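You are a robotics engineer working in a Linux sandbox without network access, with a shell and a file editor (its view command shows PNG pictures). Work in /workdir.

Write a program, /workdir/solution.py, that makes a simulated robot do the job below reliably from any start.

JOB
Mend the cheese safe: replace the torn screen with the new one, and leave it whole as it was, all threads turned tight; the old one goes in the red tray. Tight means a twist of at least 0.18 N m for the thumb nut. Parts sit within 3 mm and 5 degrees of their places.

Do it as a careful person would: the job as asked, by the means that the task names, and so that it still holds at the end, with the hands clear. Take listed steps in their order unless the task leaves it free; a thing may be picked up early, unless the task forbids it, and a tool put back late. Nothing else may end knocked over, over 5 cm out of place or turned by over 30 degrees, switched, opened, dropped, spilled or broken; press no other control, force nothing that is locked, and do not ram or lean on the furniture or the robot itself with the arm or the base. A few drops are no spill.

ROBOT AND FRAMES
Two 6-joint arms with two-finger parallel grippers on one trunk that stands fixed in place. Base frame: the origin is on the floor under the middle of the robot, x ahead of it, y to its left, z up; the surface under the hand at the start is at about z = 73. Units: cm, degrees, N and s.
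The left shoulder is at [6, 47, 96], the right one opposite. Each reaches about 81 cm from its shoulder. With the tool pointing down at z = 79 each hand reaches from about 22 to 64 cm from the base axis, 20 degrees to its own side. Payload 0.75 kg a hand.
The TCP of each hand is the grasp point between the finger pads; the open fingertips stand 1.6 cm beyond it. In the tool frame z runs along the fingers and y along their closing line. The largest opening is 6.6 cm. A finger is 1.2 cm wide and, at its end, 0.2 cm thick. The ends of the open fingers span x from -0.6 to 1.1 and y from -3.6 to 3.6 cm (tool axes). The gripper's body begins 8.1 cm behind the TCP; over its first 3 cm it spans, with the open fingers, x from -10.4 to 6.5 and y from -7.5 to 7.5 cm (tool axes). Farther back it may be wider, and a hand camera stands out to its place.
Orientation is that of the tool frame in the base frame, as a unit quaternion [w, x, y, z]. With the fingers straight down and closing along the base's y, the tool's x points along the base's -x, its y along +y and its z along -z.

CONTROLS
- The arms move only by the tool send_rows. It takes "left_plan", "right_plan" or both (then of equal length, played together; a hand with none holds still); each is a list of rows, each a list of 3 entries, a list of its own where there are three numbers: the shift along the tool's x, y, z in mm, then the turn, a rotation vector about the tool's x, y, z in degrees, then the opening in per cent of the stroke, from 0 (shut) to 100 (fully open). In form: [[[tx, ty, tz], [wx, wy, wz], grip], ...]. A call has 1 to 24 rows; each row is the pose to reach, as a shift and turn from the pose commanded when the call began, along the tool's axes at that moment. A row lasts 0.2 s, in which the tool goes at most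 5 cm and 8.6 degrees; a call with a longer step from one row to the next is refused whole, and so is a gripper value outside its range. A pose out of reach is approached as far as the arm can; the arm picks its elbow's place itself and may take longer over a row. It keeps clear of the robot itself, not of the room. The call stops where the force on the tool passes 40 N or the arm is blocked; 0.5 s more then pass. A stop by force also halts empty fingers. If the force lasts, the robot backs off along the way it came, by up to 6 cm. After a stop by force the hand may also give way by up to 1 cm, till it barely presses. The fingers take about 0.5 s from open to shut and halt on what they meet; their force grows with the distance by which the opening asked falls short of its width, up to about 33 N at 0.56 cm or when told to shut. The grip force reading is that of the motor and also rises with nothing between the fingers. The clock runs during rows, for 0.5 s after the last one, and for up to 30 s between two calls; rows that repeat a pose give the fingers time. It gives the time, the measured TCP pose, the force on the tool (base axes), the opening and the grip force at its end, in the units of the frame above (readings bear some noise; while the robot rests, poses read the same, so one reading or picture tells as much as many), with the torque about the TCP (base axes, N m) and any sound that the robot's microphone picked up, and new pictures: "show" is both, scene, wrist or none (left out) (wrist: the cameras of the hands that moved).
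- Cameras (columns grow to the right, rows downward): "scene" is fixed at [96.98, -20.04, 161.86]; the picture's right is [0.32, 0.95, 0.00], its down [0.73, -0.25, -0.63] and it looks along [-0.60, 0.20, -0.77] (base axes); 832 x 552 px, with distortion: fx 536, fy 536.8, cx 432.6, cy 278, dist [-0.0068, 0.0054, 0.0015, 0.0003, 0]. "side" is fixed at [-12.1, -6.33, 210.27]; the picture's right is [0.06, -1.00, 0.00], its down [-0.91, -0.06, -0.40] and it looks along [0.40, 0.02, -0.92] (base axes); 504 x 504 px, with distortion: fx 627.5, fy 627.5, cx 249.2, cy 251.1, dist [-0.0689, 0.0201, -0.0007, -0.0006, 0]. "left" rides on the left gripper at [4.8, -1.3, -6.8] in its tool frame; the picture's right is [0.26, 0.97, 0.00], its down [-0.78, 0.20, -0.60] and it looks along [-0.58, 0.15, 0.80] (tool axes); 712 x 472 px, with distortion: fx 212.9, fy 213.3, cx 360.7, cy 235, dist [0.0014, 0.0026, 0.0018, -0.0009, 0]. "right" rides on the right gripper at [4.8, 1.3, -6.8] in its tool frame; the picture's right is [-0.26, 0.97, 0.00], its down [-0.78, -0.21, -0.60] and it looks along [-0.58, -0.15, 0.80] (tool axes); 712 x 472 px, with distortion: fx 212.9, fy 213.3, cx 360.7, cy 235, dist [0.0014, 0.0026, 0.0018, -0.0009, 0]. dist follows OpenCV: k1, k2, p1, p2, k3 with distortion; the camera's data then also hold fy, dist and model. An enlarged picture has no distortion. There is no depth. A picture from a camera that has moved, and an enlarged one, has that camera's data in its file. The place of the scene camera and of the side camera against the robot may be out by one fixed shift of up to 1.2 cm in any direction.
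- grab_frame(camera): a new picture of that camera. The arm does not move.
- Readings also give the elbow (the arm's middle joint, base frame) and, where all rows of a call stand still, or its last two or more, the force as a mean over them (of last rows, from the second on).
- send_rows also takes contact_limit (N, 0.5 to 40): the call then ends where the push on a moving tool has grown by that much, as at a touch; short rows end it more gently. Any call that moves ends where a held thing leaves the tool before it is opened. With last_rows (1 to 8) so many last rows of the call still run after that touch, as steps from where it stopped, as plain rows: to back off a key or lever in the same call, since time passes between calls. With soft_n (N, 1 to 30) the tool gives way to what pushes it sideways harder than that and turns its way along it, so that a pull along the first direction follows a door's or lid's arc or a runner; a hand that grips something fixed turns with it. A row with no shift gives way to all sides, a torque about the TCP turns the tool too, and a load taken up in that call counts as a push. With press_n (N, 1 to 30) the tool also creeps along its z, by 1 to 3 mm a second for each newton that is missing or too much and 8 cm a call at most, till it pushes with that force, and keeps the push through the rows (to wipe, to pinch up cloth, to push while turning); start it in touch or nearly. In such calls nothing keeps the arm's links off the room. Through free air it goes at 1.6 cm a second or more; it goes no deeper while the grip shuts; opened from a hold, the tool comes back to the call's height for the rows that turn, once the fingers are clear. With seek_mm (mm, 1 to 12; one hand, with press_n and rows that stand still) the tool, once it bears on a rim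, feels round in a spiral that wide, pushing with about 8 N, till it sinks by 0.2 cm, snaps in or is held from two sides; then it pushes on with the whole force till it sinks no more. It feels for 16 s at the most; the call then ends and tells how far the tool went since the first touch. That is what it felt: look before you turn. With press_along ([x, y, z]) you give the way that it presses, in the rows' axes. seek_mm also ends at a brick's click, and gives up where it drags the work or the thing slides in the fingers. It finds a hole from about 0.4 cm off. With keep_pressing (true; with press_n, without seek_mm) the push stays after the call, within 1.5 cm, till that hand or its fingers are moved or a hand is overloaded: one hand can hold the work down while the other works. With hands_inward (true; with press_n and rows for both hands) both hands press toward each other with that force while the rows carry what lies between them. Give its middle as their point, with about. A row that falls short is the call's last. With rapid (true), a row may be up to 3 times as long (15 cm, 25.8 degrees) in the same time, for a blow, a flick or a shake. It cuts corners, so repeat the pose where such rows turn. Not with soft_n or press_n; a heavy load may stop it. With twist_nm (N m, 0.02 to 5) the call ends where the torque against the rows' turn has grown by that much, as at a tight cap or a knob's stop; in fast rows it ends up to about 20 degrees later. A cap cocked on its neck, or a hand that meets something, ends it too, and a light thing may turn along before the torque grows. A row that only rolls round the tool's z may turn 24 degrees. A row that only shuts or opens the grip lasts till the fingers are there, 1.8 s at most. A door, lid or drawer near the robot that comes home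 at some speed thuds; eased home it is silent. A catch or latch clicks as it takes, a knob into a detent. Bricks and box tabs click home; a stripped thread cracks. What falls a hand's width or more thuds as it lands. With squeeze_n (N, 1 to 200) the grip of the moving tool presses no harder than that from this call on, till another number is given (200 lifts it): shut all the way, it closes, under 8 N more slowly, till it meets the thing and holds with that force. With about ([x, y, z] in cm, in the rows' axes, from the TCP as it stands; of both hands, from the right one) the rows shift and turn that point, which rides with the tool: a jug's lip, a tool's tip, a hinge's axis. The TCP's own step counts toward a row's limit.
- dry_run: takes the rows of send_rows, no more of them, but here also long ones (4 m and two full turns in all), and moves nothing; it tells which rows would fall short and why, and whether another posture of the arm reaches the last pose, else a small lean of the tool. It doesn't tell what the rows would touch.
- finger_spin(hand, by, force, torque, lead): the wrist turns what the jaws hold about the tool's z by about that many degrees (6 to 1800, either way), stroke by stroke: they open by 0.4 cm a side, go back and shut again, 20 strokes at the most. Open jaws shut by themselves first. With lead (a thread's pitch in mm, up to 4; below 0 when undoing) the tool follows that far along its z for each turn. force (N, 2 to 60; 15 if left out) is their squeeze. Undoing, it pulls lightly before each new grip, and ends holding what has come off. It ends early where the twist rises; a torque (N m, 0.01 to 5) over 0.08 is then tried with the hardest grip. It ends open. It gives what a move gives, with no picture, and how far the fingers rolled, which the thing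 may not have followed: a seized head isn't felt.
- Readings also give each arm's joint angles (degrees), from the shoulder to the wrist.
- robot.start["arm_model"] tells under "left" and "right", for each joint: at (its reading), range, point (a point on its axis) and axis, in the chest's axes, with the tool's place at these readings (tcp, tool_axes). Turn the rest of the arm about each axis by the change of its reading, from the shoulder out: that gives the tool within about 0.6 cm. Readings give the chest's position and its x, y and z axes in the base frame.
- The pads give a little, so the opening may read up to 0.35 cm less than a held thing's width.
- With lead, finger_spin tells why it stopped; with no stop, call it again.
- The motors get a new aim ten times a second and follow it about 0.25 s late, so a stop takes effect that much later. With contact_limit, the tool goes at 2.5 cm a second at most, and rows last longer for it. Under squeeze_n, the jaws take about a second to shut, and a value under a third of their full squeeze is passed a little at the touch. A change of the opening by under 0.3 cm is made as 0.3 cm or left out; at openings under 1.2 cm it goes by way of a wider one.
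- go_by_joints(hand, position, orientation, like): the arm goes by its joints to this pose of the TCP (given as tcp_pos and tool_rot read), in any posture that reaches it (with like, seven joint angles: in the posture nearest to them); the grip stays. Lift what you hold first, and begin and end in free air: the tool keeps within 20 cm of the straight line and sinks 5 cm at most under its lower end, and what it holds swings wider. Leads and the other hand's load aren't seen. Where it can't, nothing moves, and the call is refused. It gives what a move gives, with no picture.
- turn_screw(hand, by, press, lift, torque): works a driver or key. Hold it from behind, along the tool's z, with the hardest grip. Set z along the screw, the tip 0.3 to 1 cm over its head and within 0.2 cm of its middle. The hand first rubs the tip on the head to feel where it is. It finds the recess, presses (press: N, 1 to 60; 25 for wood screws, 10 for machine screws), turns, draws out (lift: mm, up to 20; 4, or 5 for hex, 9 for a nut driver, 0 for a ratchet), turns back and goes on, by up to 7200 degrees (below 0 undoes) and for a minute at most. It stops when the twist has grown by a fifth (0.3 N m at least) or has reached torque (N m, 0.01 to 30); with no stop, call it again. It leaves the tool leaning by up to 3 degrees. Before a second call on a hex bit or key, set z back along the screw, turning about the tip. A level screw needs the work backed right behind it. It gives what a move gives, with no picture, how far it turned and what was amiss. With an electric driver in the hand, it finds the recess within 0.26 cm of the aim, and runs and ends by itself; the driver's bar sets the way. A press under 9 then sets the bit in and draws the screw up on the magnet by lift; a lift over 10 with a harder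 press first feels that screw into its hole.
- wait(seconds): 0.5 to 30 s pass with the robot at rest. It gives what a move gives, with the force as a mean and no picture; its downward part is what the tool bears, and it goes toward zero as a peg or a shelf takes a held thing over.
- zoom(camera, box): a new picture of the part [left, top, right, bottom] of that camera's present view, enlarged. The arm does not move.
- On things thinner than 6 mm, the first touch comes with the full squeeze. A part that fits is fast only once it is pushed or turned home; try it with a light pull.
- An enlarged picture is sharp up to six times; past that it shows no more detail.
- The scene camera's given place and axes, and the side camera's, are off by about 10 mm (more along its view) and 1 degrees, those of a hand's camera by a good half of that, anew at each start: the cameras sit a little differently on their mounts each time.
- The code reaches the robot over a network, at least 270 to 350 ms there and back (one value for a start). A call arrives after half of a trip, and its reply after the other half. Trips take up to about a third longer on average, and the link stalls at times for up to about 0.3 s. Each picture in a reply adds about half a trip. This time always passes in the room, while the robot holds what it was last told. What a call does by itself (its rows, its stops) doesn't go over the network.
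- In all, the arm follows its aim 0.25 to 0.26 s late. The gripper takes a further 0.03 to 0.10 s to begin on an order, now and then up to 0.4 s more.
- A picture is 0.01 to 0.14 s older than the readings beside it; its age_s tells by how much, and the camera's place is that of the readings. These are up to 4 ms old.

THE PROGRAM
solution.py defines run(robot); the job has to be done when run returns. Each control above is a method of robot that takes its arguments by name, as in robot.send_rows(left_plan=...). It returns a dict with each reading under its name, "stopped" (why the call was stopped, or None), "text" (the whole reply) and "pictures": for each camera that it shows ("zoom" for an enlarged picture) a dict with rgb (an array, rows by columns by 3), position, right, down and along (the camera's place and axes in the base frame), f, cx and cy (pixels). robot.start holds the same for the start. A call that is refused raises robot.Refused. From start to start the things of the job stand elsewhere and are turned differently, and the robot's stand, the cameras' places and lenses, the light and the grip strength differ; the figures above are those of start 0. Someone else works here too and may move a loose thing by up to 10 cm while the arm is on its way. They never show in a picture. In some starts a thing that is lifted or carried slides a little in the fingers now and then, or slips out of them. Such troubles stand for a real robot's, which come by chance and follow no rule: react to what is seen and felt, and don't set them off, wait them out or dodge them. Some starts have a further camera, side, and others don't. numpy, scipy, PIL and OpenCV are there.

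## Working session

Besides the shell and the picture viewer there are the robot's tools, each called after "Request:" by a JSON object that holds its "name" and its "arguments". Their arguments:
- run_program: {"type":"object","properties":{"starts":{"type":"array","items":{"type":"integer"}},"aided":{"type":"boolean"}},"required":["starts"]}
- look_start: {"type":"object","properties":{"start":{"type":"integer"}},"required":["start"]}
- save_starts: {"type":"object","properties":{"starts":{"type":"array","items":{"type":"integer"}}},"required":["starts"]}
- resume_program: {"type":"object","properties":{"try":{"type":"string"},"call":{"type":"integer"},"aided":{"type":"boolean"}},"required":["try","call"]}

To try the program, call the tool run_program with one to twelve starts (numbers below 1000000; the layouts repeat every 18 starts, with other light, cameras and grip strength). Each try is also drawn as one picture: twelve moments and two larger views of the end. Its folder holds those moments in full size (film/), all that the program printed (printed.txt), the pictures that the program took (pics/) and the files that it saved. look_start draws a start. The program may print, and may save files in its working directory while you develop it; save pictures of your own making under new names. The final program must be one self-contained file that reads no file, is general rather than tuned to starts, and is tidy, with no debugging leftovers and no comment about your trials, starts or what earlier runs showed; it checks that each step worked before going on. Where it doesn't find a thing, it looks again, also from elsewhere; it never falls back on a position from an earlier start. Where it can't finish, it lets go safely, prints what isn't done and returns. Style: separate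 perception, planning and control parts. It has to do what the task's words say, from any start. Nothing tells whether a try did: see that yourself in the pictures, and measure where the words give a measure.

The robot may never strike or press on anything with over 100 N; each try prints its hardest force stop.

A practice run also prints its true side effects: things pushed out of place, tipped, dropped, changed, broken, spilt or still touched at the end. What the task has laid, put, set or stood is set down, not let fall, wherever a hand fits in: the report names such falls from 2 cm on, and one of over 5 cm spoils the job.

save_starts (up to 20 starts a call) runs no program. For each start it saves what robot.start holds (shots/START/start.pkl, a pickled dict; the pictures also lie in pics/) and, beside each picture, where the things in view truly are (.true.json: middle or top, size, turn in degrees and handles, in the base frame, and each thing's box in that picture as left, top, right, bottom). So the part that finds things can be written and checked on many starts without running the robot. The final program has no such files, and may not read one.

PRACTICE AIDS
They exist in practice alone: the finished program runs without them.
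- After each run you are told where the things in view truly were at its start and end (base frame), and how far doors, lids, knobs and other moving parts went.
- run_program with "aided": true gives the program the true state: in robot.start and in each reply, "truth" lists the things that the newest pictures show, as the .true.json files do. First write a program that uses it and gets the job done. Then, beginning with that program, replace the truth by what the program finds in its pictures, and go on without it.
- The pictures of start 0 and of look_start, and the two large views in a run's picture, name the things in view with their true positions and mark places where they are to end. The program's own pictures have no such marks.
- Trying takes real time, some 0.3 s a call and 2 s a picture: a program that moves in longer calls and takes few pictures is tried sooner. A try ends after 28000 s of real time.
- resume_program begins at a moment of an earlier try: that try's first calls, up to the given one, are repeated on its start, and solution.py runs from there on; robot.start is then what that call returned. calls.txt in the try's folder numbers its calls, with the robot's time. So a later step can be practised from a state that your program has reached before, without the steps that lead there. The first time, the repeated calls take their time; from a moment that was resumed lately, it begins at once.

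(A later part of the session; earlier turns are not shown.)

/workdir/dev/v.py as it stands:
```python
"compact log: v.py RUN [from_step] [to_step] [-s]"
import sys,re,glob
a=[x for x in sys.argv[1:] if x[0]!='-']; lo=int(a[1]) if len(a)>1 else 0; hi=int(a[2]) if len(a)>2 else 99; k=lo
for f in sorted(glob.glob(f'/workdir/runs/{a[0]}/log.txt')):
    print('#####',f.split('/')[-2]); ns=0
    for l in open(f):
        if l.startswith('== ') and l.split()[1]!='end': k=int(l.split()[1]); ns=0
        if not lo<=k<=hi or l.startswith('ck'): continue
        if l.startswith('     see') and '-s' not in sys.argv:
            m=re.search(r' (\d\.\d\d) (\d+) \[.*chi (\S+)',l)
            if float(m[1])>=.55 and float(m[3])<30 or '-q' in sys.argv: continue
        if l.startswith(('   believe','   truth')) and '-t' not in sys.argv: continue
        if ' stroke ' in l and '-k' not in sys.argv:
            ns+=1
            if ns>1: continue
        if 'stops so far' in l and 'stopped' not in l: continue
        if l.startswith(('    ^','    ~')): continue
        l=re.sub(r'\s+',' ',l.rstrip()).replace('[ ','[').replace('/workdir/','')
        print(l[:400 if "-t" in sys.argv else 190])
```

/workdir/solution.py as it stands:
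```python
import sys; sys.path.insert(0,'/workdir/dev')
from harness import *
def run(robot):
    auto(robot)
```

Request:
{"name": "run_program", "arguments": {"starts": [101,104,112,113,114,115,116,117,119,122], "aided": true}}

```text
start 101: the program ran to its end; ended at 1686 s after 816 calls; force stops 0; side effects: none; picture: runs/034_start101/film.png
truly, at the start (base frame, cm): cheese safe middle [40.9, 3.5, 81.8], turned -114.0 degrees; new screen middle [48.1, 31.0, 80.4], turned -95.0 degrees; fly screen middle [37.8, -3.3, 81.6], turned -24.0 degrees; fly screen middle [47.6, 0.4, 81.6], turned -114.0 degrees; fly screen middle [43.9, 10.2, 81.6], turned -24.0 degrees; safe roof middle [40.9, 3.5, 90.2], turned -114.0 degrees; thumb nut middle [37.0, 13.7, 90.0], turned -114.0 degrees; thumb nut middle [44.7, -6.8, 90.0], turned -114.0 degrees; torn screen middle [34.1, 6.5, 81.6], turned -114.0 degrees; scrap tray top [40.4, -23.4, 73.4], turned -89.0 degrees; red tray middle [40.4, -23.4, 74.2], turned -89.0 degrees
truly, at the end (base frame, cm): cheese safe middle [39.3, 3.5, 81.8], turned -126.0 degrees; new screen middle [33.3, 7.7, 81.6], turned -126.0 degrees; fly screen middle [35.0, -2.5, 81.6], turned -35.0 degrees; fly screen middle [45.2, -0.8, 81.6], turned -126.0 degrees; fly screen middle [43.6, 9.5, 81.6], turned -36.0 degrees; safe roof middle [39.4, 3.6, 90.2], turned -126.0 degrees; thumb nut middle [37.5, 14.3, 90.0], turned 68.0 degrees; thumb nut middle [41.1, -7.3, 90.0], turned 83.0 degrees; torn screen middle [41.0, -23.7, 73.7], turned 0.0 degrees; scrap tray top [40.5, -23.4, 73.4], turned -89.0 degrees; screen holder middle [48.0, 31.0, 74.5], turned -94.0 degrees; red tray middle [40.5, -23.4,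 74.2], turned -89.0 degrees
truly, parts that move: pink pastry box right front ear turns from 90 (shut) to 0 (open) degrees: -0 at the start, -0 to -0 on the way, -0 at the end; pink pastry box inner wall turns from 90 (shut) to 0 (open) degrees: 0 at the start, 0 to 0 on the way, 0 at the end

start 104: the program ran to its end; ended at 1233 s after 522 calls; force stops 1, the hardest at 40 N; side effects: safe screen is still touched; picture: runs/034_start104/film.png
truly, at the start (base frame, cm): cheese safe middle [39.7, 8.4, 81.8], turned -36.0 degrees; new screen middle [28.4, 30.8, 80.4], turned -37.0 degrees; fly screen middle [45.7, 4.0, 81.6], turned 54.0 degrees; fly screen middle [44.0, 14.3, 81.6], turned -36.0 degrees; fly screen middle [33.7, 12.7, 81.6], turned 54.0 degrees; safe roof middle [39.7, 8.4, 90.2], turned -36.0 degrees; thumb nut middle [28.8, 6.7, 90.0], turned -36.0 degrees; thumb nut middle [50.5, 10.0, 90.0], turned -36.0 degrees; torn screen middle [35.3, 2.4, 81.6], turned -36.0 degrees; scrap tray top [64.8, -14.4, 73.4], turned -43.0 degrees; screen holder middle [28.4, 30.8, 74.5], turned -37.0 degrees; red tray middle [64.8, -14.4, 74.2], turned -43.0 degrees
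truly, at the end (base frame, cm): cheese safe middle [39.8, 9.0, 81.8], turned -35.0 degrees; new screen middle [35.0, 1.5, 102.0], turned -34.0 degrees; fly screen middle [45.9, 4.8, 81.6], turned 55.0 degrees; fly screen middle [44.0, 15.1, 81.6], turned -35.0 degrees; fly screen middle [33.7, 13.2, 81.6], turned 55.0 degrees; safe roof middle [53.3, 35.4, 75.0], turned 0.0 degrees; thumb nut middle [46.0, -14.4, 73.8], turned 142.0 degrees; thumb nut middle [37.3, 41.1, 73.8], turned 120.0 degrees; torn screen middle [65.0, -14.5, 73.7], turned 47.0 degrees; scrap tray top [64.9, -14.2, 73.4], turned -43.0 degrees; red tray middle [64.9, -14.2, 74.2], turned -43.0 degrees; screen holder middle [28.4, 30.8, 74.5], turned -37.0 degrees
FAILED 7 put in the new screen Stopped('the right arm stopped in row 3 (right hand): the force on the tool passed its limit at 40 N (the readings are from after the stop) (hand on the other arm); the commanded pose is now the measured one')

start 112: the program ran to its end; ended at 869 s after 389 calls; force stops 0; side effects: safe screen is still touched; picture: runs/034_start112/film.png
truly, at the start (base frame, cm): cheese safe middle [40.3, 8.0, 81.8], turned -96.0 degrees; new screen middle [56.4, 15.2, 80.4], turned -88.0 degrees; fly screen middle [39.5, 0.6, 81.6], turned -6.0 degrees; fly screen middle [47.7, 7.2, 81.6], turned -96.0 degrees; fly screen middle [41.1, 15.3, 81.6], turned -6.0 degrees; safe roof middle [40.3, 8.0, 90.2], turned -96.0 degrees; thumb nut middle [33.5, 16.6, 90.0], turned -96.0 degrees; thumb nut middle [47.1, -0.6, 90.0], turned -96.0 degrees; torn screen middle [33.0, 8.8, 81.6], turned -96.0 degrees; scrap tray top [53.0, -28.4, 73.4], turned -106.0 degrees; screen holder middle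 [56.4, 15.2, 74.5], turned -88.0 degrees
truly, at the end (base frame, cm): cheese safe middle [40.5, 7.8, 81.8], turned -95.0 degrees; new screen middle [31.3, 8.4, 99.6], turned -96.0 degrees; fly screen middle [39.8, 0.4, 81.6], turned -5.0 degrees; fly screen middle [47.8, 7.1, 81.6], turned -95.0 degrees; fly screen middle [41.1, 15.2, 81.6], turned -5.0 degrees; safe roof middle [43.9, 35.2, 75.0], turned -75.0 degrees; thumb nut middle [59.8, 35.1, 73.8], turned -164.0 degrees; thumb nut middle [42.3, -12.7, 73.8], turned 1.0 degrees; torn screen middle [52.7, -28.3, 73.7], turned -16.0 degrees; scrap tray top [53.1, -28.4, 73.4], turned -107.0 degrees; screen holder middle [56.3, 15.1, 74.5], turned -88.0 degrees
FAILED 7 put in the new screen Moved('the safe is not where it was')

start 113: the program ran to its end; ended at 1661 s after 747 calls; force stops 0; side effects: none; picture: runs/034_start113/film.png
truly, at the start (base frame, cm): cheese safe middle [45.6, 6.7, 81.8], turned -106.0 degrees; new screen middle [63.8, 23.2, 80.4], turned -87.0 degrees; fly screen middle [43.5, -0.4, 81.6], turned -16.0 degrees; fly screen middle [52.7, 4.7, 81.6], turned -106.0 degrees; fly screen middle [47.6, 13.8, 81.6], turned -16.0 degrees; safe roof middle [45.6, 6.7, 90.2], turned -106.0 degrees; thumb nut middle [40.2, 16.3, 90.0], turned -106.0 degrees; thumb nut middle [50.9, -2.9, 90.0], turned -106.0 degrees; torn screen middle [38.5, 8.7, 81.6], turned -106.0 degrees; scrap tray top [49.9, -25.6, 73.4], turned -113.0 degrees; red tray middle [49.9, -25.6, 74.2], turned -113.0 degrees; screen holder middle [63.8, 23.2, 74.5], turned -87.0 degrees
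truly, at the end (base frame, cm): cheese safe middle [46.2, 7.0, 81.8], turned -115.0 degrees; new screen middle [39.5, 10.2, 81.6], turned -115.0 degrees; fly screen middle [43.0, 0.3, 81.6], turned -25.0 degrees; fly screen middle [52.9, 3.9, 81.6], turned -115.0 degrees; fly screen middle [49.3, 13.8, 81.6], turned -25.0 degrees; safe roof middle [46.3, 7.0, 90.2], turned -115.0 degrees; thumb nut middle [42.4, 17.3, 90.0], turned 92.0 degrees; thumb nut middle [49.9, -3.3, 90.0], turned 54.0 degrees; torn screen middle [50.5, -24.7, 73.7], turned 67.0 degrees; scrap tray top [50.1, -25.3, 73.4], turned -113.0 degrees; red tray middle [50.1, -25.3, 74.2], turned -113.0 degrees

start 114: the program ran to its end; ended at 1816 s after 845 calls; force stops 0; side effects: none; picture: runs/034_start114/film.png
truly, at the start (base frame, cm): cheese safe middle [40.5, 6.7, 81.8], turned -81.0 degrees; new screen middle [58.6, 30.3, 80.4], turned -95.0 degrees; fly screen middle [41.7, -0.6, 81.6], turned 9.0 degrees; fly screen middle [47.8, 7.9, 81.6], turned -81.0 degrees; fly screen middle [39.3, 14.0, 81.6], turned 9.0 degrees; safe roof middle [40.5, 6.7, 90.2], turned -81.0 degrees; thumb nut middle [31.6, 13.1, 90.0], turned -81.0 degrees; thumb nut middle [49.4, 0.3, 90.0], turned -81.0 degrees; torn screen middle [33.2, 5.5, 81.6], turned -81.0 degrees; scrap tray top [57.5, -24.1, 73.4], turned -86.0 degrees; screen holder middle [58.6, 30.3, 74.5], turned -95.0 degrees
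truly, at the end (base frame, cm): cheese safe middle [41.3, 5.7, 81.8], turned -76.0 degrees; new screen middle [34.1, 4.0, 81.6], turned -76.0 degrees; fly screen middle [43.0, -1.5, 81.6], turned 14.0 degrees; fly screen middle [48.5, 7.4, 81.6], turned -76.0 degrees; fly screen middle [39.6, 13.0, 81.6], turned 14.0 degrees; safe roof middle [41.4, 5.7, 90.2], turned -76.0 degrees; thumb nut middle [31.9, 11.4, 90.0], turned -29.0 degrees; thumb nut middle [50.6, 0.0, 90.0], turned 44.0 degrees; torn screen middle [59.9, -23.7, 73.7], turned 4.0 degrees; scrap tray top [58.0, -24.0, 73.4], turned -86.0 degrees

start 115: the program ran to its end; ended at 1697 s after 790 calls; force stops 0; side effects: none; picture: runs/034_start115/film.png
truly, at the start (base frame, cm): cheese safe middle [42.9, 3.6, 81.8], turned -69.0 degrees; new screen middle [50.7, 31.7, 80.4], turned -74.0 degrees; fly screen middle [45.5, -3.4, 81.6], turned 21.0 degrees; fly screen middle [49.9, 6.2, 81.6], turned -69.0 degrees; fly screen middle [40.3, 10.5, 81.6], turned 21.0 degrees; safe roof middle [42.9, 3.6, 90.2], turned -69.0 degrees; thumb nut middle [33.0, 8.1, 90.0], turned -69.0 degrees; thumb nut middle [52.9, -1.0, 90.0], turned -69.0 degrees; torn screen middle [36.0, 1.0, 81.6], turned -69.0 degrees; scrap tray top [46.3, -22.8, 73.4], turned -103.0 degrees; red tray middle [46.3, -22.8, 74.2], turned -103.0 degrees; screen holder middle [50.7, 31.7, 74.5], turned -74.0 degrees
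truly, at the end (base frame, cm): cheese safe middle [43.0, 3.0, 81.8], turned -65.0 degrees; new screen middle [36.3, -0.1, 81.6], turned -65.0 degrees; fly screen middle [46.1, -3.7, 81.6], turned 25.0 degrees; fly screen middle [49.7, 6.1, 81.6], turned -66.0 degrees; fly screen middle [39.9, 9.7, 81.6], turned 25.0 degrees; safe roof middle [43.1, 2.9, 90.2], turned -65.0 degrees; thumb nut middle [32.8, 6.8, 90.0], turned -11.0 degrees; thumb nut middle [53.3, -0.8, 90.0], turned 22.0 degrees; torn screen middle [48.0, -23.0, 73.7], turned -13.0 degrees; scrap tray top [46.2, -22.7, 73.4], turned -103.0 degrees; screen holder middle [50.7, 31.7, 74.5], turned -74.0 degrees; red tray middle [46.2, -22.7, 74.2], turned -103.0 degrees

start 116: the program ran to its end; ended at 1680 s after 782 calls; force stops 0; side effects: none; picture: runs/034_start116/film.png
truly, at the start (base frame, cm): cheese safe middle [40.0, -1.1, 81.8], turned -115.0 degrees; new screen middle [46.1, 29.5, 80.4], turned -110.0 degrees; fly screen middle [36.8, -7.7, 81.6], turned -25.0 degrees; fly screen middle [46.6, -4.2, 81.6], turned -115.0 degrees; fly screen middle [43.1, 5.6, 81.6], turned -25.0 degrees; safe roof middle [40.0, -1.1, 90.2], turned -115.0 degrees; thumb nut middle [36.3, 9.3, 90.0], turned -115.0 degrees; thumb nut middle [43.6, -11.4, 90.0], turned -115.0 degrees; torn screen middle [33.3, 2.1, 81.6], turned -115.0 degrees; scrap tray top [36.9, -25.9, 73.4], turned -108.0 degrees; red tray middle [36.9, -25.9, 74.2], turned -108.0 degrees; screen holder middle [46.1, 29.5, 74.5], turned -110.0 degrees
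truly, at the end (base frame, cm): cheese safe middle [40.4, -0.9, 81.8], turned -122.0 degrees; new screen middle [34.1, 3.0, 81.6], turned -122.0 degrees; fly screen middle [36.6, -7.2, 81.6], turned -32.0 degrees; fly screen middle [46.7, -4.7, 81.6], turned -122.0 degrees; fly screen middle [44.3, 5.4, 81.6], turned -32.0 degrees; safe roof middle [40.5, -0.9, 90.2], turned -122.0 degrees; thumb nut middle [37.9, 9.8, 90.0], turned 68.0 degrees; thumb nut middle [43.0, -11.5, 90.0], turned 27.0 degrees; torn screen middle [36.9, -25.9, 73.7], turned 72.0 degrees; scrap tray top [37.1, -25.5, 73.4], turned -108.0 degrees; red tray middle [37.1, -25.5, 74.2], turned -108.0 degrees; screen holder middle [45.9, 29.6, 74.5], turned -111.0 degrees

start 117: the program ran to its end; ended at 1382 s after 672 calls; force stops 0; side effects: none; picture: runs/034_start117/film.png
truly, at the start (base frame, cm): cheese safe middle [34.1, -3.8, 81.8], turned -80.0 degrees; new screen middle [49.1, 26.8, 80.4], turned -85.0 degrees; fly screen middle [35.4, -11.1, 81.6], turned 10.0 degrees; fly screen middle [41.3, -2.5, 81.6], turned -80.0 degrees; fly screen middle [32.8, 3.5, 81.6], turned 10.0 degrees; safe roof middle [34.1, -3.8, 90.2], turned -80.0 degrees; thumb nut middle [25.1, 2.5, 90.0], turned -80.0 degrees; thumb nut middle [43.0, -10.0, 90.0], turned -80.0 degrees; torn screen middle [26.8, -5.1, 81.6], turned -80.0 degrees; scrap tray top [35.6, -29.2, 73.4], turned -100.0 degrees; red tray middle [35.6, -29.2, 74.2], turned -100.0 degrees; screen holder middle [49.1, 26.8, 74.5], turned -85.0 degrees
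truly, at the end (base frame, cm): cheese safe middle [33.6, -4.1, 81.8], turned -83.0 degrees; new screen middle [26.3, -4.9, 81.6], turned -83.0 degrees; fly screen middle [34.4, -11.4, 81.6], turned 7.0 degrees; fly screen middle [40.9, -3.2, 81.6], turned -83.0 degrees; fly screen middle [32.7, 3.3, 81.6], turned 7.0 degrees; safe roof middle [33.7, -4.1, 90.2], turned -83.0 degrees; thumb nut middle [25.0, 2.7, 90.0], turned 140.0 degrees; thumb nut middle [42.2, -10.9, 90.0], turned 144.0 degrees; torn screen middle [35.8, -27.2, 73.7], turned 81.0 degrees; scrap tray top [35.8, -28.9, 73.4], turned -99.0 degrees; red tray middle [35.8, -28.9, 74.2], turned -99.0 degrees; screen holder middle [49.2, 26.8, 74.5], turned -84.0 degrees

start 119: the program ran to its end; ended at 1230 s after 599 calls; force stops 0; side effects: safe roof is still touched; picture: runs/034_start119/film.png
truly, at the start (base frame, cm): cheese safe middle [40.9, 3.5, 81.8], turned -114.0 degrees; new screen middle [48.1, 31.0, 80.4], turned -94.0 degrees; fly screen middle [37.8, -3.3, 81.6], turned -24.0 degrees; fly screen middle [47.6, 0.4, 81.6], turned -114.0 degrees; fly screen middle [43.9, 10.2, 81.6], turned -24.0 degrees; safe roof middle [40.9, 3.5, 90.2], turned -114.0 degrees; thumb nut middle [37.0, 13.7, 90.0], turned -114.0 degrees; thumb nut middle [44.7, -6.8, 90.0], turned -114.0 degrees; torn screen middle [34.1, 6.5, 81.6], turned -114.0 degrees; scrap tray top [40.5, -23.4, 73.4], turned -89.0 degrees; red tray middle [40.5, -23.4, 74.2], turned -89.0 degrees; screen holder middle [48.1, 31.0, 74.5], turned -94.0 degrees
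truly, at the end (base frame, cm): cheese safe middle [41.1, 3.9, 81.8], turned -115.0 degrees; new screen middle [34.4, 7.0, 81.6], turned -115.0 degrees; fly screen middle [38.0, -2.8, 81.6], turned -25.0 degrees; fly screen middle [47.8, 0.8, 81.6], turned -115.0 degrees; fly screen middle [44.2, 10.6, 81.6], turned -25.0 degrees; safe roof middle [41.1, 4.0, 95.1], turned -115.0 degrees; thumb nut middle [34.1, 31.1, 73.8], turned 112.0 degrees; thumb nut middle [57.9, -35.1, 73.8], turned 83.0 degrees; torn screen middle [40.2, -23.8, 73.7], turned 0.0 degrees; scrap tray top [40.6, -23.4, 73.4], turned -90.0 degrees; red tray middle [40.6, -23.4, 74.2], turned -90.0 degrees; screen holder middle [48.1, 30.9, 74.5], turned -94.0 degrees
FAILED 8 put the roof back Moved('the safe is not where it was')

start 122: the program ran to its end; ended at 1875 s after 756 calls; force stops 0; side effects: none; picture: runs/034_start122/film.png
truly, at the start (base frame, cm): cheese safe middle [39.7, 8.4, 81.8], turned -36.0 degrees; new screen middle [28.4, 30.8, 80.4], turned -37.0 degrees; fly screen middle [45.7, 4.0, 81.6], turned 54.0 degrees; fly screen middle [44.0, 14.3, 81.6], turned -36.0 degrees; fly screen middle [33.7, 12.7, 81.6], turned 54.0 degrees; safe roof middle [39.7, 8.4, 90.2], turned -36.0 degrees; thumb nut middle [28.8, 6.7, 90.0], turned -36.0 degrees; thumb nut middle [50.5, 10.0, 90.0], turned -36.0 degrees; torn screen middle [35.3, 2.4, 81.6], turned -36.0 degrees; scrap tray top [64.8, -14.4, 73.4], turned -43.0 degrees; screen holder middle [28.4, 30.8, 74.5], turned -37.0 degrees; red tray middle [64.8, -14.4, 74.2], turned -43.0 degrees
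truly, at the end (base frame, cm): cheese safe middle [39.4, 10.1, 81.8], turned -36.0 degrees; new screen middle [35.1, 4.2, 81.6], turned -36.0 degrees; fly screen middle [45.5, 5.8, 81.6], turned 54.0 degrees; fly screen middle [43.8, 16.1, 81.6], turned -36.0 degrees; fly screen middle [33.4, 14.4, 81.6], turned 54.0 degrees; safe roof middle [39.5, 10.1, 90.2], turned -36.0 degrees; thumb nut middle [28.6, 8.3, 90.0], turned 120.0 degrees; thumb nut middle [50.2, 11.9, 90.0], turned 43.0 degrees; torn screen middle [65.8, -13.4, 73.7], turned 47.0 degrees; scrap tray top [65.0, -14.2, 73.4], turned -43.0 degrees; screen holder middle [28.3, 30.8, 74.5], turned -37.0 degrees
```

```bash
cd /workdir && cp bak/solution_033.py solution.py; python dev/v.py 034_start112 7 7 -s | grep -v "^ *File\|Traceback" | sed -n 14,60p | cut -c1-130
```

```text
 see 312 left new screen 0.60 171 [-0.1 0.09 -0.01 0.39 0.28 -0.33] chi 0.8
 see 313 scene new screen 0.78 142 [0.06 0.06 -0.07 0.07 0. 0.29] chi 1.2
 see 312 left new screen 0.26 55 [-0.06 -0.02 -0.09 1.11 -0.12 0.78] chi 9.3
 see 313 scene new screen 0.76 138 [-0.01 1.12 -0.26 5.55 0.12 0.22] chi 5.1
 see 312 left new screen 0.60 172 [-0.09 -1.1 0.22 -5.61 0.27 -0.32] chi 5.8
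 see 313 scene new screen 0.77 141 [0.06 0.05 -0.08 0.06 -0.01 0.26] chi 1.1
 see 312 left new screen 0.26 69 [-0.08 0.51 -0.15 1.91 0.19 -0.35] chi 2.4
 see 313 scene new screen 0.76 137 [0. 2.13 -0.36 10.3 0.04 0.32] chi 17.0
 see 312 left new screen 0.56 166 [-0.05 -1.54 0.31 -8.06 0.33 0.44] chi 11.5
 see 313 scene new screen 0.79 143 [-0.02 -0.26 -0.03 -0.68 -0.02 -0.34] chi 2.5
 see 312 left new screen 0.27 64 [-0.06 0.62 -0.07 2.73 0.39 -0.04] chi 2.0
 see 313 scene new screen 0.73 135 [-0.01 3.33 -0.43 15.61 0.06 0.54] chi 40.1
 see 312 left new screen 0.48 138 [-0.09 -2.48 0.51 -12.33 0.84 1.16] chi 30.8
 see 313 scene new screen 0.76 138 [-0.14 -2.86 0.54 -13.95 0.32 0.01] chi 31.4
 see 312 left new screen 0.26 61 [-0.06 1.72 -0.21 7.63 0.41 -0.02] chi 11.7
 see 313 scene new screen 0.50 92 [0.05 3.25 -0.55 15.22 0.41 1.49] chi 43.4
 see 312 left new screen 0.28 69 [-0.07 -0.49 0.06 -2.28 0.05 0.4 ] chi 3.8
 see 313 scene new screen 0.47 75 [-0.29 -2.32 0.25 -10.2 0.42 0.61] chi 23.2
 see 312 left new screen 0.07 15 [-0.14 0.28 -0.03 1.13 0.56 0.62] chi 3.0
 see 313 scene new screen 0.28 52 [0.76 -1.26 0.34 -6.81 -2. 1.19] chi 25.0
 see 312 left new screen 0.28 56 [-0.09 -0.39 -0.08 -1.62 -0.18 0.2 ] chi 8.0
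 see 313 scene new screen 0.32 38 [-0.22 0.15 0.09 0.43 -0.22 -0.95] chi 6.2
 see 312 left new screen 0.22 47 [0.1 0.01 0.03 -0.39 -0.88 1.77] chi 18.4
 see 313 scene new screen 0.40 67 [0.73 -0.43 0.19 -2.93 -1.65 1.55] chi 22.6
 see 312 left new screen 0.12 26 [-0. -0.1 0.02 -0.34 -0.31 -0.54] chi 2.0
 see 313 scene new screen 0.34 38 [-0.29 -1.81 0.39 -7.13 -0.24 -1.17] chi 18.1
 see 315 left new screen 0.61 176 [-0.02 -0. -0.06 1.06 0.04 -0.04] chi 2.4
 see 316 scene new screen 0.70 113 [0.03 -0.01 0.05 -0.06 -0.08 -0.03] chi 0.2
 see 315 left new screen 0.63 181 [-0.02 -0. -0.14 1.1 0.11 -0.04] chi 0.6
 see 316 scene new screen 0.70 113 [0.03 -0.01 0.11 -0.09 -0.12 -0.05] chi 0.5
 see 315 left new screen 0.33 93 [-0.04 0.06 -0.11 0.97 -0.07 -0.37] chi 2.3
 see 316 scene new screen 0.73 116 [0.02 0.97 -0.16 4.61 -0. -0.16] chi 3.5
 see 315 left new screen 0.60 171 [-0.02 -1.2 0.16 -4.87 0.08 -0.03] chi 6.1
 see 316 scene new screen 0.70 114 [0.03 -0.02 0.07 -0.08 -0.09 -0.06] chi 0.3
 see 315 left new screen 0.27 59 [0.01 0.2 -0.09 0.64 -0.54 0.18] chi 5.7
 see 316 scene new screen 0.69 107 [0.06 1.79 -0.31 8.67 -0.18 -0.06] chi 12.1
 see 315 left new screen 0.53 161 [-0.01 -1.77 0.4 -9.15 0.08 0.34] chi 14.2
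 see 316 scene new screen 0.71 122 [-0.06 -0.11 -0.01 -0.36 0.07 -0.3 ] chi 1.6
 see 315 left new screen 0.27 65 [-0.03 0.99 -0.1 4.43 0.21 -0.25] chi 4.2
 see 316 scene new screen 0.59 94 [0.21 2.19 -0.6 10.98 -0.73 0.04] chi 22.5
 see 315 left new screen 0.49 149 [0.01 -2.88 0.63 -14.06 0.38 0.93] chi 36.6
 see 316 scene new screen 0.71 130 [-0.19 -2.38 0.59 -11.93 0.35 -0.17] chi 25.0
 see 315 left new screen 0.22 52 [-0.02 1.44 -0.18 6.4 0.2 -0.12] chi 8.0
 see 316 scene new screen 0.46 78 [0.29 3.09 -0.88 15.29 -0.99 0.44] chi 44.9
 see 315 left new screen 0.32 85 [-0.03 -0.23 0.01 -0.89 -0.09 0.77] chi 3.8
 see 316 scene new screen 0.45 80 [-0.41 -2.04 0.15 -8.68 0.73 0.44] chi 22.1
 see 315 left new screen 0.05 13 [-0.04 0.54 -0.06 2.27 0.15 0.56] chi 2.3
```

```bash
cd /workdir && python dev/v.py 034_start119 8 8 -s | grep -v "^ *File\|Traceback" | sed -n 10,44p | cut -c1-130; cat src/c_picture.py
```

```text
 see 362 left roof 0.93 399 [0. 0. 0.01 -0.11 0.07 0.06] chi 0.1
 see 366 right safe 0.44 287 [0.55 1. -0.02 0.28 0.32 0.44] chi 61.6
 see 366 right safe 0.67 434 [-0.61 0.6 0.36 0.41 0.38 0.55] chi 16.6
 see 365 left roof 0.94 405 [-0. -0. -0. -0.08 0.09 0.02] chi 0.1
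 see 366 right roof 0.84 265 [-0.43 0.16 0.06 -0.12 0.03 0.5 ] chi 8.3
 see 370 right safe 0.49 313 [-0.33 -0.23 -0.3 -0.38 0.12 0.38] chi 5.4
 see 370 right safe 0.52 324 [-0.38 -0.18 -0.34 -0.38 0.15 0.97] chi 4.8
 see 369 left roof 0.93 402 [0. -0. 0. 0.01 0.15 0. ] chi 0.1
 see 370 right roof 0.85 279 [-0.18 -0.04 0.04 0.17 -0.06 0.1 ] chi 5.2
 see 373 right safe 0.44 265 [-0.02 -0.02 -0.04 -0.04 -0.02 0.03] chi 2.0
 see 373 right safe 0.51 251 [-0.02 -0.01 -0.04 -0.04 -0.03 0.08] chi 2.5
 see 372 left roof 0.96 415 [-0. 0.01 -0. -0.13 0.07 -0. ] chi 0.1
 see 373 right roof 0.93 308 [-0. -0.06 0.04 0.09 0.08 0.08] chi 3.7
 see 376 right safe 0.50 308 [0.03 0.01 0. 0.01 -0.01 -0.08] chi 0.1
 see 375 left roof 0.93 401 [-0.01 0.01 -0. -0.18 -0.03 -0.01] chi 0.0
 see 376 right roof 0.84 277 [-0.07 0.02 0.09 0.14 0.17 -0.09] chi 3.5
n376 t759.1 felt roof 0 False 0.6 [0.03 0.01 -0.18 -0.02 0. -0.28]
n376 t759.1 ends [0.03 0.01 0.42 -0.02 0. 1.42] visionerr [0.09 -0.11 0.12]
 see 379 right safe 0.46 306 [-0. -0. -0. 0. -0.02 0. ] chi 0.2
 see 379 right safe 0.54 298 [-0. 0. -0.01 -0. -0.02 0. ] chi 0.2
 see 378 left roof 0.92 394 [-0. -0. -0.01 -0.02 0.13 0. ] chi 0.0
 see 379 right roof 0.95 311 [0.01 -0.03 0.03 -0.01 0.03 0.04] chi 0.7
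n379 t766.1 felt roof 0 False 0.3 [0.29 0.15 0.08 0.31 0.22 0.14]
n379 t766.1 ends [0.29 0.15 0.38 0.31 0.22 1.54] visionerr [0.11 -0.16 0.16]
 see 382 right safe 0.41 244 [-0.03 -0.02 -0.02 -0.01 -0. 0.05] chi 0.6
 see 382 right safe 0.48 234 [-0.03 -0.01 -0.02 -0.01 -0. 0.08] chi 0.5
n382 t774.0 SETBACK Moved('the safe is not where it was')
 see 387 right safe 0.76 534 [0.45 0.11 0.07 0.07 -0.17 -4.59] chi 1.5
 see 389 right safe 0.72 524 [0.02 0.08 -0.04 0.01 -0.04 -0.11] chi 2.6
n389 t792.9 found safe table [41. 3.3 72.82 0. 0. -24.72] 0.0
 see 390 left roof 0.92 403 [-0.07 0.09 -0. 1.97 1.52 0.05] chi 1.1
n390 t792.9 park roof [60. 51. 72.82]
 see 393 left roof 0.96 430 [-0.01 -0. -0.01 -0.07 0.18 0. ] chi 0.1
 see 395 left roof 0.94 424 [-0. 0. -0. -0.16 0.12 -0.02] chi 0.1
 see 399 left roof 0.95 368 [-0.02 0.02 0.17 -0.07 -0.13 0.03] chi 2.7
# ======================================================================== perception: pictures

def is_blue(rgb):
    r, g, b = np.moveaxis(rgb, -1, 0)
    return (b > 1.35 * r + 8) & (b > 1.08 * g) & (b > 40)


def is_brass(rgb):
    r, g, b = np.moveaxis(rgb, -1, 0)
    return (r > 1.2 * b + 10) & (g > 1.1 * b + 6) & (g > 0.45 * r) & (g < 1.08 * r) & (r > 25)


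def is_red(rgb):
    r, g, b = np.moveaxis(rgb, -1, 0)
    return (r > 1.3 * g + 10) & (r > 1.25 * b + 10) & (g < 1.3 * b + 8) & (r > 55)


def is_wood(rgb):
    r, g, b = np.moveaxis(rgb, -1, 0)
    return (r > 1.08 * g) & (r > 1.25 * b) & (g > b) & (r > 45)


def is_white(rgb):
    top, low = rgb.max(-1), rgb.min(-1)
    return (top > 70) & (top - low < 0.27 * top)


def is_black(rgb):
    top, low = rgb.max(-1), rgb.min(-1)
    return (top < 75) & (top - low < 0.3 * top + 6)


COLOURS = {"blue": is_blue, "brass": is_brass, "red": is_red, "wood": is_wood, "white": is_white,
           "black": is_black}


class Picture:
    """A camera's picture with its lens and the pose that the robot gives for it."""

    def __init__(self, camera, data, gain=1.0):
        self.camera = camera
        self.rgb = np.asarray(data["rgb"])
        self.set_gain(gain)
        self.size = np.array(self.rgb.shape[1::-1])
        self.focus = np.array([data["f"], data.get("fy", data["f"])], float)
        self.centre = np.array([data["cx"], data["cy"]], float)
        self.distortion = np.array(data.get("dist", np.zeros(5)), float)
        self.pose = frame(squared_up([data["right"], data["down"], data["along"]]), data["position"])

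    def set_gain(self, gain):
        self.smooth = cv2.GaussianBlur(self.rgb.astype(np.float32), (0, 0), 0.7) * np.float32(gain)
        self.brightest = np.full(3, 255.0) * gain

    def project(self, points):
        """Pixels of points given in the camera's frame."""
        depth = np.maximum(points[..., 2], 1e-3)
        x, y = points[..., 0] / depth, points[..., 1] / depth
        k1, k2, p1, p2 = self.distortion[:4]
        rr = np.minimum(x * x + y * y, 8.0)
        gain = 1 + rr * (k1 + rr * k2)
        flat = np.stack([x * gain + 2 * p1 * x * y + p2 * (rr + 2 * x * x),
                         y * gain + p1 * (rr + 2 * y * y) + 2 * p2 * x * y], -1)
        return flat * self.focus + self.centre

    def inside(self, pixels, margin=4):
        return ((pixels > margin) & (pixels < self.size - 1 - margin)).all(-1)

    def colours(self, pixels):
        grid = np.clip(pixels, -1e4, 1e4).reshape(len(pixels), -1, 2).astype(np.float32)
        found = cv2.remap(self.smooth, grid[..., 0], grid[..., 1], cv2.INTER_LINEAR,
                          borderMode=cv2.BORDER_REPLICATE)
        return found.reshape(*pixels.shape[:-1], 3)

    def burnt_out(self, pixels):
        """Where the picture is too bright to show the edge of something white."""
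        return (self.colours(pixels[:, None])[:, 0] / self.brightest).min(1) > 0.94


# ======================================================================== perception: fitting outlines

Outline = namedtuple("Outline", "points along inward length colour")
Fit = namedtuple("Fit", "pose information share count")
EDGE_BLUR = {"red": 0.1, "wood": 0.1, "brass": 0.035}  # for things with rounded or knurled edges


def hidden(solids, eye, points):
    """Which of the points are behind one of the solids."""
    behind = np.zeros(len(points), bool)
    for solid in solids:
        behind |= solid.hides(eye, points)
    return behind


def visible_outline(picture, solids, pose, screens):
    """The sampled outline of a thing at `pose` in the camera's frame, as far as the picture can show it."""
    eye = inv(pose)[:3, 3]
    pieces = [solid.outline(eye, np.clip(4 * norm(solid.middle - eye) / picture.focus[0], 0.12, 0.5))
              for solid in solids if solid.colour]
    line = Outline(*(np.concatenate(column) for column in zip(*pieces)))
    points = apply(pose, line.points)
    keep = (points[:, 2] > 2) & picture.inside(picture.project(points)) & ~hidden(solids, eye, line.points)
    for other_pose, other_solids in screens:
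        back = inv(other_pose)
        keep[keep] = ~hidden(other_solids, back[:3, 3], apply(back, points[keep]))
    return Outline(*(column[keep] for column in line))


def outward_normals(picture, pose, line):
    pixels = picture.project(apply(pose, line.points))
    along = picture.project(apply(pose, line.points + 0.01 * line.along)) - pixels
    normals = np.c_[along[:, 1], -along[:, 0]] / np.maximum(norm(along, axis=1), 1e-9)[:, None]
    inward = picture.project(apply(pose, line.points + 0.01 * line.inward)) - pixels
    return pixels, normals * np.where((inward * normals).sum(1) > 0, -1, 1)[:, None]


def paleness(rgb):
    return (rgb.min(-1) + 10) / (rgb.max(-1) + 10)


def ends_patch(picture, inner, outer, colours):
    """Whether a patch of the colour can end between each pair of inner and outer samples. Brass may glare."""
    good = np.zeros(inner.shape[:-1], bool)
    for name in np.unique(colours):
        rows = colours == name
        within, without = inner[rows], outer[rows]
        if name == "hollow":
            good[rows] = within.sum(-1) < 0.85 * without.sum(-1)
            continue
        good[rows] = COLOURS[name](within)
        if name != "white":
            good[rows] &= ~COLOURS[name](without) | (paleness(without) > paleness(within) + 0.15)
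        if name == "brass":
            within, without = ((rgb / picture.brightest)[..., :2].min(-1) for rgb in (within, without))
            good[rows] |= (within > 0.94) & (without < 0.85)
    return good


def find_edges(picture, pixels, normals, reach, colours):
    """Along each outward normal, the offsets of the strongest edges that end a patch of the colour."""
    steps = np.arange(-np.ceil(reach.max()) - 3, np.ceil(reach.max()) + 3.5)
    lines = pixels[:, None] + steps[None, :, None] * normals[:, None]
    across = np.c_[-normals[:, 1], normals[:, 0]][:, None]
    profile = sum(picture.colours(lines + k * across) for k in (-1.2, 0, 1.2)) / 3
    slope = norm(profile[:, 2:] - profile[:, :-2], axis=2) / 2
    before, middle, after = slope[:, 1:-3], slope[:, 2:-2], slope[:, 3:-1]
    good = (middle >= before) & (middle > after) & (middle > 2.0) & (abs(steps[3:-3]) <= reach[:, None])
    good &= ends_patch(picture, profile[:, 1:-5], profile[:, 6:], colours)
    bend = np.minimum(before - 2 * middle + after, -1e-6)
    offsets = steps[3:-3] + np.clip(0.5 * (before - after) / bend, -0.5, 0.5)
    strength = np.where(good, middle, 0)
    best = np.argsort(-strength, 1)[:, :3]
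    strength = np.take_along_axis(strength, best, 1)
    return np.where(strength > 0.3 * strength[:, :1], np.take_along_axis(offsets, best, 1), 1e3)


def fit_outline(picture, solids, expected, doubt, screens=(), first=None):
    """Refine a thing's pose in the camera's frame by its outline.

    `doubt` is the covariance of `expected`; `screens` lists (pose, solids) of what may hide the thing;
    `first` is a better guess to begin from.
    """
    pose, prior, fit = expected if first is None else first, inv(doubt + 1e-8 * np.eye(6)), None
    for widest in (25, 10, 4, 3) if first is None else (8, 5, 3):
        line = visible_outline(picture, solids, pose, screens)
        if len(line.points) >= 8:
            pixels = picture.project(apply(pose, line.points))
            clear = ~is_black(picture.colours(pixels[:, None])[:, 0]) | np.isin(line.colour, ("black", "hollow"))
            line = Outline(*(column[clear] for column in line))
        if len(line.points) < 8:
            return None
        pixels, normals = outward_normals(picture, pose, line)

        def drift(trial):
            return ((picture.project(apply(trial, line.points)) - pixels) * normals).sum(1)

        slopes = np.stack([drift(pose @ nudge(step)) / 0.01 for step in 0.01 * np.eye(6)], 1)
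        blur = np.array([EDGE_BLUR.get(colour, 0.02) for colour in line.colour])
        noise = np.hypot(0.3, blur * picture.focus[0] / apply(pose, line.points)[:, 2])
        spread = np.sqrt(np.einsum("ij,jk,ik->i", slopes, doubt, slopes))
        reach = np.minimum(2.5 * spread + 3 * noise + 1.5, widest * np.clip(noise / 0.6, 1, 2))
        edges = find_edges(picture, pixels, normals, reach, line.colour)
        for scale in (0.7, 0.5, 0.35, 0.25, 0.18, 0.18):
            misses = edges - drift(pose)[:, None]
            miss = misses[np.arange(len(misses)), abs(misses).argmin(1)]
            width = np.maximum(scale * reach, 2 * noise)
            weight = line.length / 2.0 / noise ** 2 / (1 + (miss / width) ** 2) ** 2
            information = slopes.T @ (slopes * weight[:, None])
            pull = slopes.T @ (weight * miss) - prior @ step_of(inv(expected) @ pose)
            pose = pose @ nudge(np.linalg.solve(information + prior, pull))
        close = abs(miss) < 2.5 * noise
        excused = ~close & (line.colour == "white") & picture.burnt_out(pixels + 2 * normals)
        fit = Fit(pose, information, close.sum() / (len(close) - 0.75 * excused.sum()), int(close.sum()))
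        TRACE(picture, pose, line, close)
    return fit


def rough_poses(picture, solids, expected, doubt, screens=(), count=5):
    """The likeliest few poses of a thing whose place is too uncertain for following its edges."""
    random = np.random.default_rng(0)
    values, vectors = np.linalg.eigh(doubt + 1e-8 * np.eye(6))
    root = vectors * np.sqrt(values)
    line = visible_outline(picture, solids, expected, screens)
    if len(line.points) < 8:
        return []
    share = np.zeros(len(line.points))
    for name in np.unique(line.colour):
        share[line.colour == name] = 1 / np.sqrt((line.colour == name).sum())
    chosen = random.choice(len(share), min(90, len(share)), replace=False, p=share / share.sum())
    line = Outline(*(column[chosen] for column in line))
    normals = outward_normals(picture, expected, line)[1][:, None]

    def scores(draws, gap):
        steps = draws @ root.T
        turns = Rotation.from_rotvec(np.radians(steps[:, 3:])).as_matrix()
        points = np.einsum("nij,pj->pni", turns, line.points) + steps[:, :3]
        pixels = picture.project(apply(expected, points))
        inner, outer = picture.colours(pixels - gap * normals), picture.colours(pixels + gap * normals)
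        tint = norm(inner / (inner.sum(-1, keepdims=True) + 30) - outer / (outer.sum(-1, keepdims=True) + 30),
                    axis=-1)
        good = ends_patch(picture, inner, outer, line.colour) & picture.inside(pixels) & ~is_black(outer)
        return (good * np.minimum(tint / 0.03, 1)).mean(0) - 0.004 * (draws ** 2).sum(1)

    draws = 1.3 * random.standard_normal((5000, 6))
    for gap, scatter in ((5, 0.35), (4, 0.2), (3, 0.1)):
        best = draws[np.argsort(-scores(draws, gap))[:40]]
        draws = np.vstack([best, np.repeat(best, 30, 0) + scatter * random.standard_normal((1200, 6))])
    found = []
    for draw in draws[np.argsort(-scores(draws, 2))[:300]]:
        if len(found) < count and all(norm(draw - other) > 1.0 for other in found):
            found.append(draw)
    return [expected @ nudge(root @ draw) for draw in found]
```

```bash
cd /workdir && python dev/v.py 034_start112 7 7 -s | grep " safe \|^n" | grep -v "File" | head -30 | cut -c1-130; python dev/v.py 034_start104 7 7 -q | grep -v "^ *File\|Traceback\|felt" | head -40| cut -c1-150; ls runs/034_start112/dbg_03[2-3]*
```

```text
n297 t672.1 hold left [0. 2.03 12.52 124.72 124.72 -5.45]
n309 t693.5 grasp new screen left 0.58 33.5
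 see 322 left safe 0.69 391 [0.03 0.04 0. -0.07 0.05 0.26] chi 2.0
 see 323 right safe 0.48 394 [-0.12 0.22 0.08 0.16 0.12 0.19] chi 1.8
 see 323 right safe 0.49 402 [-0.13 0.22 0.09 0.14 0.12 0.17] chi 1.7
n323 t719.2 SETBACK Moved('the safe is not where it was')
 see 328 right safe 0.78 472 [0.41 0.47 -0.05 -0.18 -0.03 -0.62] chi 0.7
 see 330 right safe 0.79 376 [-0.02 -0.11 -0.1 -0.12 0.08 -0.08] chi 0.7
n330 t736.5 found safe table [40.45 7.56 72.84 0. 0. -5.69] 0.0
 see 338 left safe 0.71 458 [0.11 0.13 0.03 0.16 0.05 0.42] chi 4.0
 see 339 right safe 0.47 353 [-0.3 0.21 0.08 0.25 0.21 0.03] chi 3.6
 see 339 right safe 0.47 379 [-0.32 0.17 0.09 0.19 0.15 -0.16] chi 1.9
n339 t755.5 SETBACK Moved('the safe is not where it was')
 see 344 right safe 0.82 462 [0.36 0.5 -0.01 -0.18 0.03 -0.67] chi 1.1
 see 346 right safe 0.78 370 [-0.06 -0.13 -0.12 -0.14 0.1 -0.03] chi 1.3
n346 t772.8 found safe table [40.43 7.59 72.86 0. 0. -5.74] 0.0
 see 354 left safe 0.74 446 [0.06 0.15 -0.03 0.2 0.09 0.56] chi 3.2
 see 355 right safe 0.46 369 [-0.29 0.23 0.04 0.22 0.21 0.13] chi 2.9
 see 355 right safe 0.49 397 [-0.26 0.26 0.03 0.2 0.21 0.33] chi 1.6
n355 t791.6 SETBACK Moved('the safe is not where it was')
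 see 360 right safe 0.80 453 [0.37 0.5 -0.04 -0.21 0.01 -0.7 ] chi 1.1
 see 362 right safe 0.77 362 [-0.09 -0.14 -0.12 -0.14 0.13 -0.04] chi 1.4
n362 t809.0 found safe table [40.43 7.61 72.87 0. 0. -5.79] 0.0
 see 370 left safe 0.74 476 [0.12 0.07 0.04 0.05 0.01 0.47] chi 2.3
 see 371 right safe 0.49 394 [-0.35 0.13 0.06 0.19 0.19 -0.09] chi 4.4
 see 371 right safe 0.49 397 [-0.36 0.11 0.07 0.16 0.15 -0.2 ] chi 1.9
n371 t828.0 SETBACK Moved('the safe is not where it was')
 see 376 right safe 0.78 472 [0.33 0.5 -0.03 -0.18 -0.03 -0.75] chi 0.8
 see 378 right safe 0.78 361 [-0.07 -0.06 -0.12 -0.08 0.11 0.03] chi 1.3
n378 t845.4 found safe table [40.36 7.6 72.88 0. 0. -5.78] 0.0
##### 034_start104
== 7 put in the new screen n309 t769.3 real 1561
n309 t769.3 hold left [0. 0.06 12.51 122.05 122.05 -10.68]
n319 t787.2 grasp new screen left 0.59 32.6
n341 t818.5 ends [0.07 0.42 0.34 0.07 0.37 1.53] visionerr [-0.08 0.01 0.06]
n344 t825.4 ends [-0.07 0.05 0.28 -0.04 0.01 1.31] visionerr [-0.11 0.05 0.03]
n347 t832.7 SETBACK Moved('the safe is not where it was')
n354 t852.3 found safe table [40.2 8.52 73.05 0. 0. 55.02] 0.0
n371 t882.9 ends [0.1 -0.38 1.87 0.11 -0.43 0.66] visionerr [-0.1 0.03 0.09]
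n374 t889.9 ends [0.14 0. 0.85 0.15 -0.02 -0. ] visionerr [-0.11 0.12 -0.04]
n377 t896.9 ends [-0.05 -0.03 1.02 -0.05 -0.07 -0.05] visionerr [-0.03 0.05 0.01]
n380 t904.1 ends [-0.08 -0.32 0.94 -0.09 -0.36 -0.2 ] visionerr [-0.04 0.09 -0.01]
n383 t911.0 ends [-0.05 -0.02 0.1 -0.05 -0.06 -0.86] visionerr [-0.09 0.04 -0.05]
n386 t918.1 ends [0.04 0.09 0.2 0.06 0.06 -0.67] visionerr [-0.11 0.14 0. ]
n389 t925.1 ends [0.01 -0.04 -0.23 -0.03 -0.05 -0.76] visionerr [-0.11 0.03 -0.05]
n392 t932.3 ends [-0.08 -0.04 -0.19 -0.04 -0.05 -0.43] visionerr [-0.12 0.12 0.04]
n395 t939.4 ends [0.05 0.03 -0.53 0.03 0.03 -0.61] visionerr [-0.07 0.11 -0.02]
n398 t943.3 SETBACK Moved('the safe is not where it was')
n405 t963.9 found safe table [40.19 8.55 73.07 0. 0. 55.11] 0.0
n422 t996.8 ends [0.1 0.48 0.19 0.18 0.43 1.4 ] visionerr [-0.04 0.08 0.02]
n425 t1003.8 ends [0.01 0.2 0.63 -0.02 0.16 1.7 ] visionerr [-0.07 0.05 -0.01]
n428 t1010.8 ends [0.01 -0.03 -0.17 -0.01 -0.07 0.86] visionerr [-0.09 0.03 -0.02]
n431 t1017.9 ends [-0. 0.6 -0.62 0.02 0.54 0.61] visionerr [-0.02 0.02 0.02]
n434 t1024.9 ends [0. 0.17 0.8 -0.05 0.13 1.85] visionerr [-0.07 0.01 0.05]
n437 t1032.0 ends [-0.15 0.13 0.13 0. 0.08 1.2 ] visionerr [-0.03 0.06 -0. ]
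n440 t1039.9 ends [0.22 0.28 0.02 0.12 0.24 1.14] visionerr [-0.03 0.09 0.01]
n443 t1046.9 ends [-0.11 0.13 -0.13 -0.11 0.09 0.87] visionerr [-0.09 0.04 0. ]
n446 t1054.0 ends [0.03 0.29 -0.62 0.04 0.24 0.51] visionerr [-0.08 0.11 -0.03]
n449 t1062.1 ends [-0.09 0.16 -0.41 -0.06 0.12 0.58] visionerr [-0.1 0.07 0.02]
n452 t1069.2 ends [-0.03 0.15 -0.64 0.11 0.13 0.16] visionerr [-0.09 0.05 -0. ]
n455 t1076.3 ends [0.04 0.44 -0.68 0.04 0.42 0.08] visionerr [-0.06 0.11 0.04]
n458 t1084.2 ends [-0.07 0.21 -0.45 -0.03 0.21 -0.17] visionerr [-0.09 0.05 0.04]
n461 t1091.4 ends [-0.02 0.12 -0.44 -0.08 0.06 0.86] visionerr [-0.09 0.1 0.03]
n464 t1098.6 ends [-0.04 0.26 -0.4 -0. 0.22 0.6 ] visionerr [-0.04 0.05 0.03]
n467 t1105.6 ends [-0.08 0.28 -0.58 -0.08 0.25 0.25] visionerr [-0.07 0.06 -0.03]
n470 t1112.7 SETBACK Moved('the safe is not where it was')
n477 t1133.0 found safe table [40.15 8.48 73.08 0. 0. 55.34] 0.0
n494 t1164.3 ends [-0.23 -0.26 1.77 -0.11 -0.3 0.63] visionerr [-0.1 0.07 0.03]
n497 t1171.3 ends [0.24 -0.04 1.06 0.17 -0.08 0. ] visionerr [-0.07 0.11 0.06]
n500 t1178.5 ends [-0.05 0.04 0.72 -0.01 0.01 -0.21] visionerr [-0.03 0.13 -0.01]
runs/034_start112/dbg_0322_left.jpg
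runs/034_start112/dbg_0323_right.jpg
runs/034_start112/dbg_0328_right.jpg
runs/034_start112/dbg_0330_right.jpg
runs/034_start112/dbg_0331_left.jpg
runs/034_start112/dbg_0332_scene.jpg
runs/034_start112/dbg_0334_left.jpg
runs/034_start112/dbg_0335_scene.jpg
runs/034_start112/dbg_0338_left.jpg
runs/034_start112/dbg_0339_right.jpg
```

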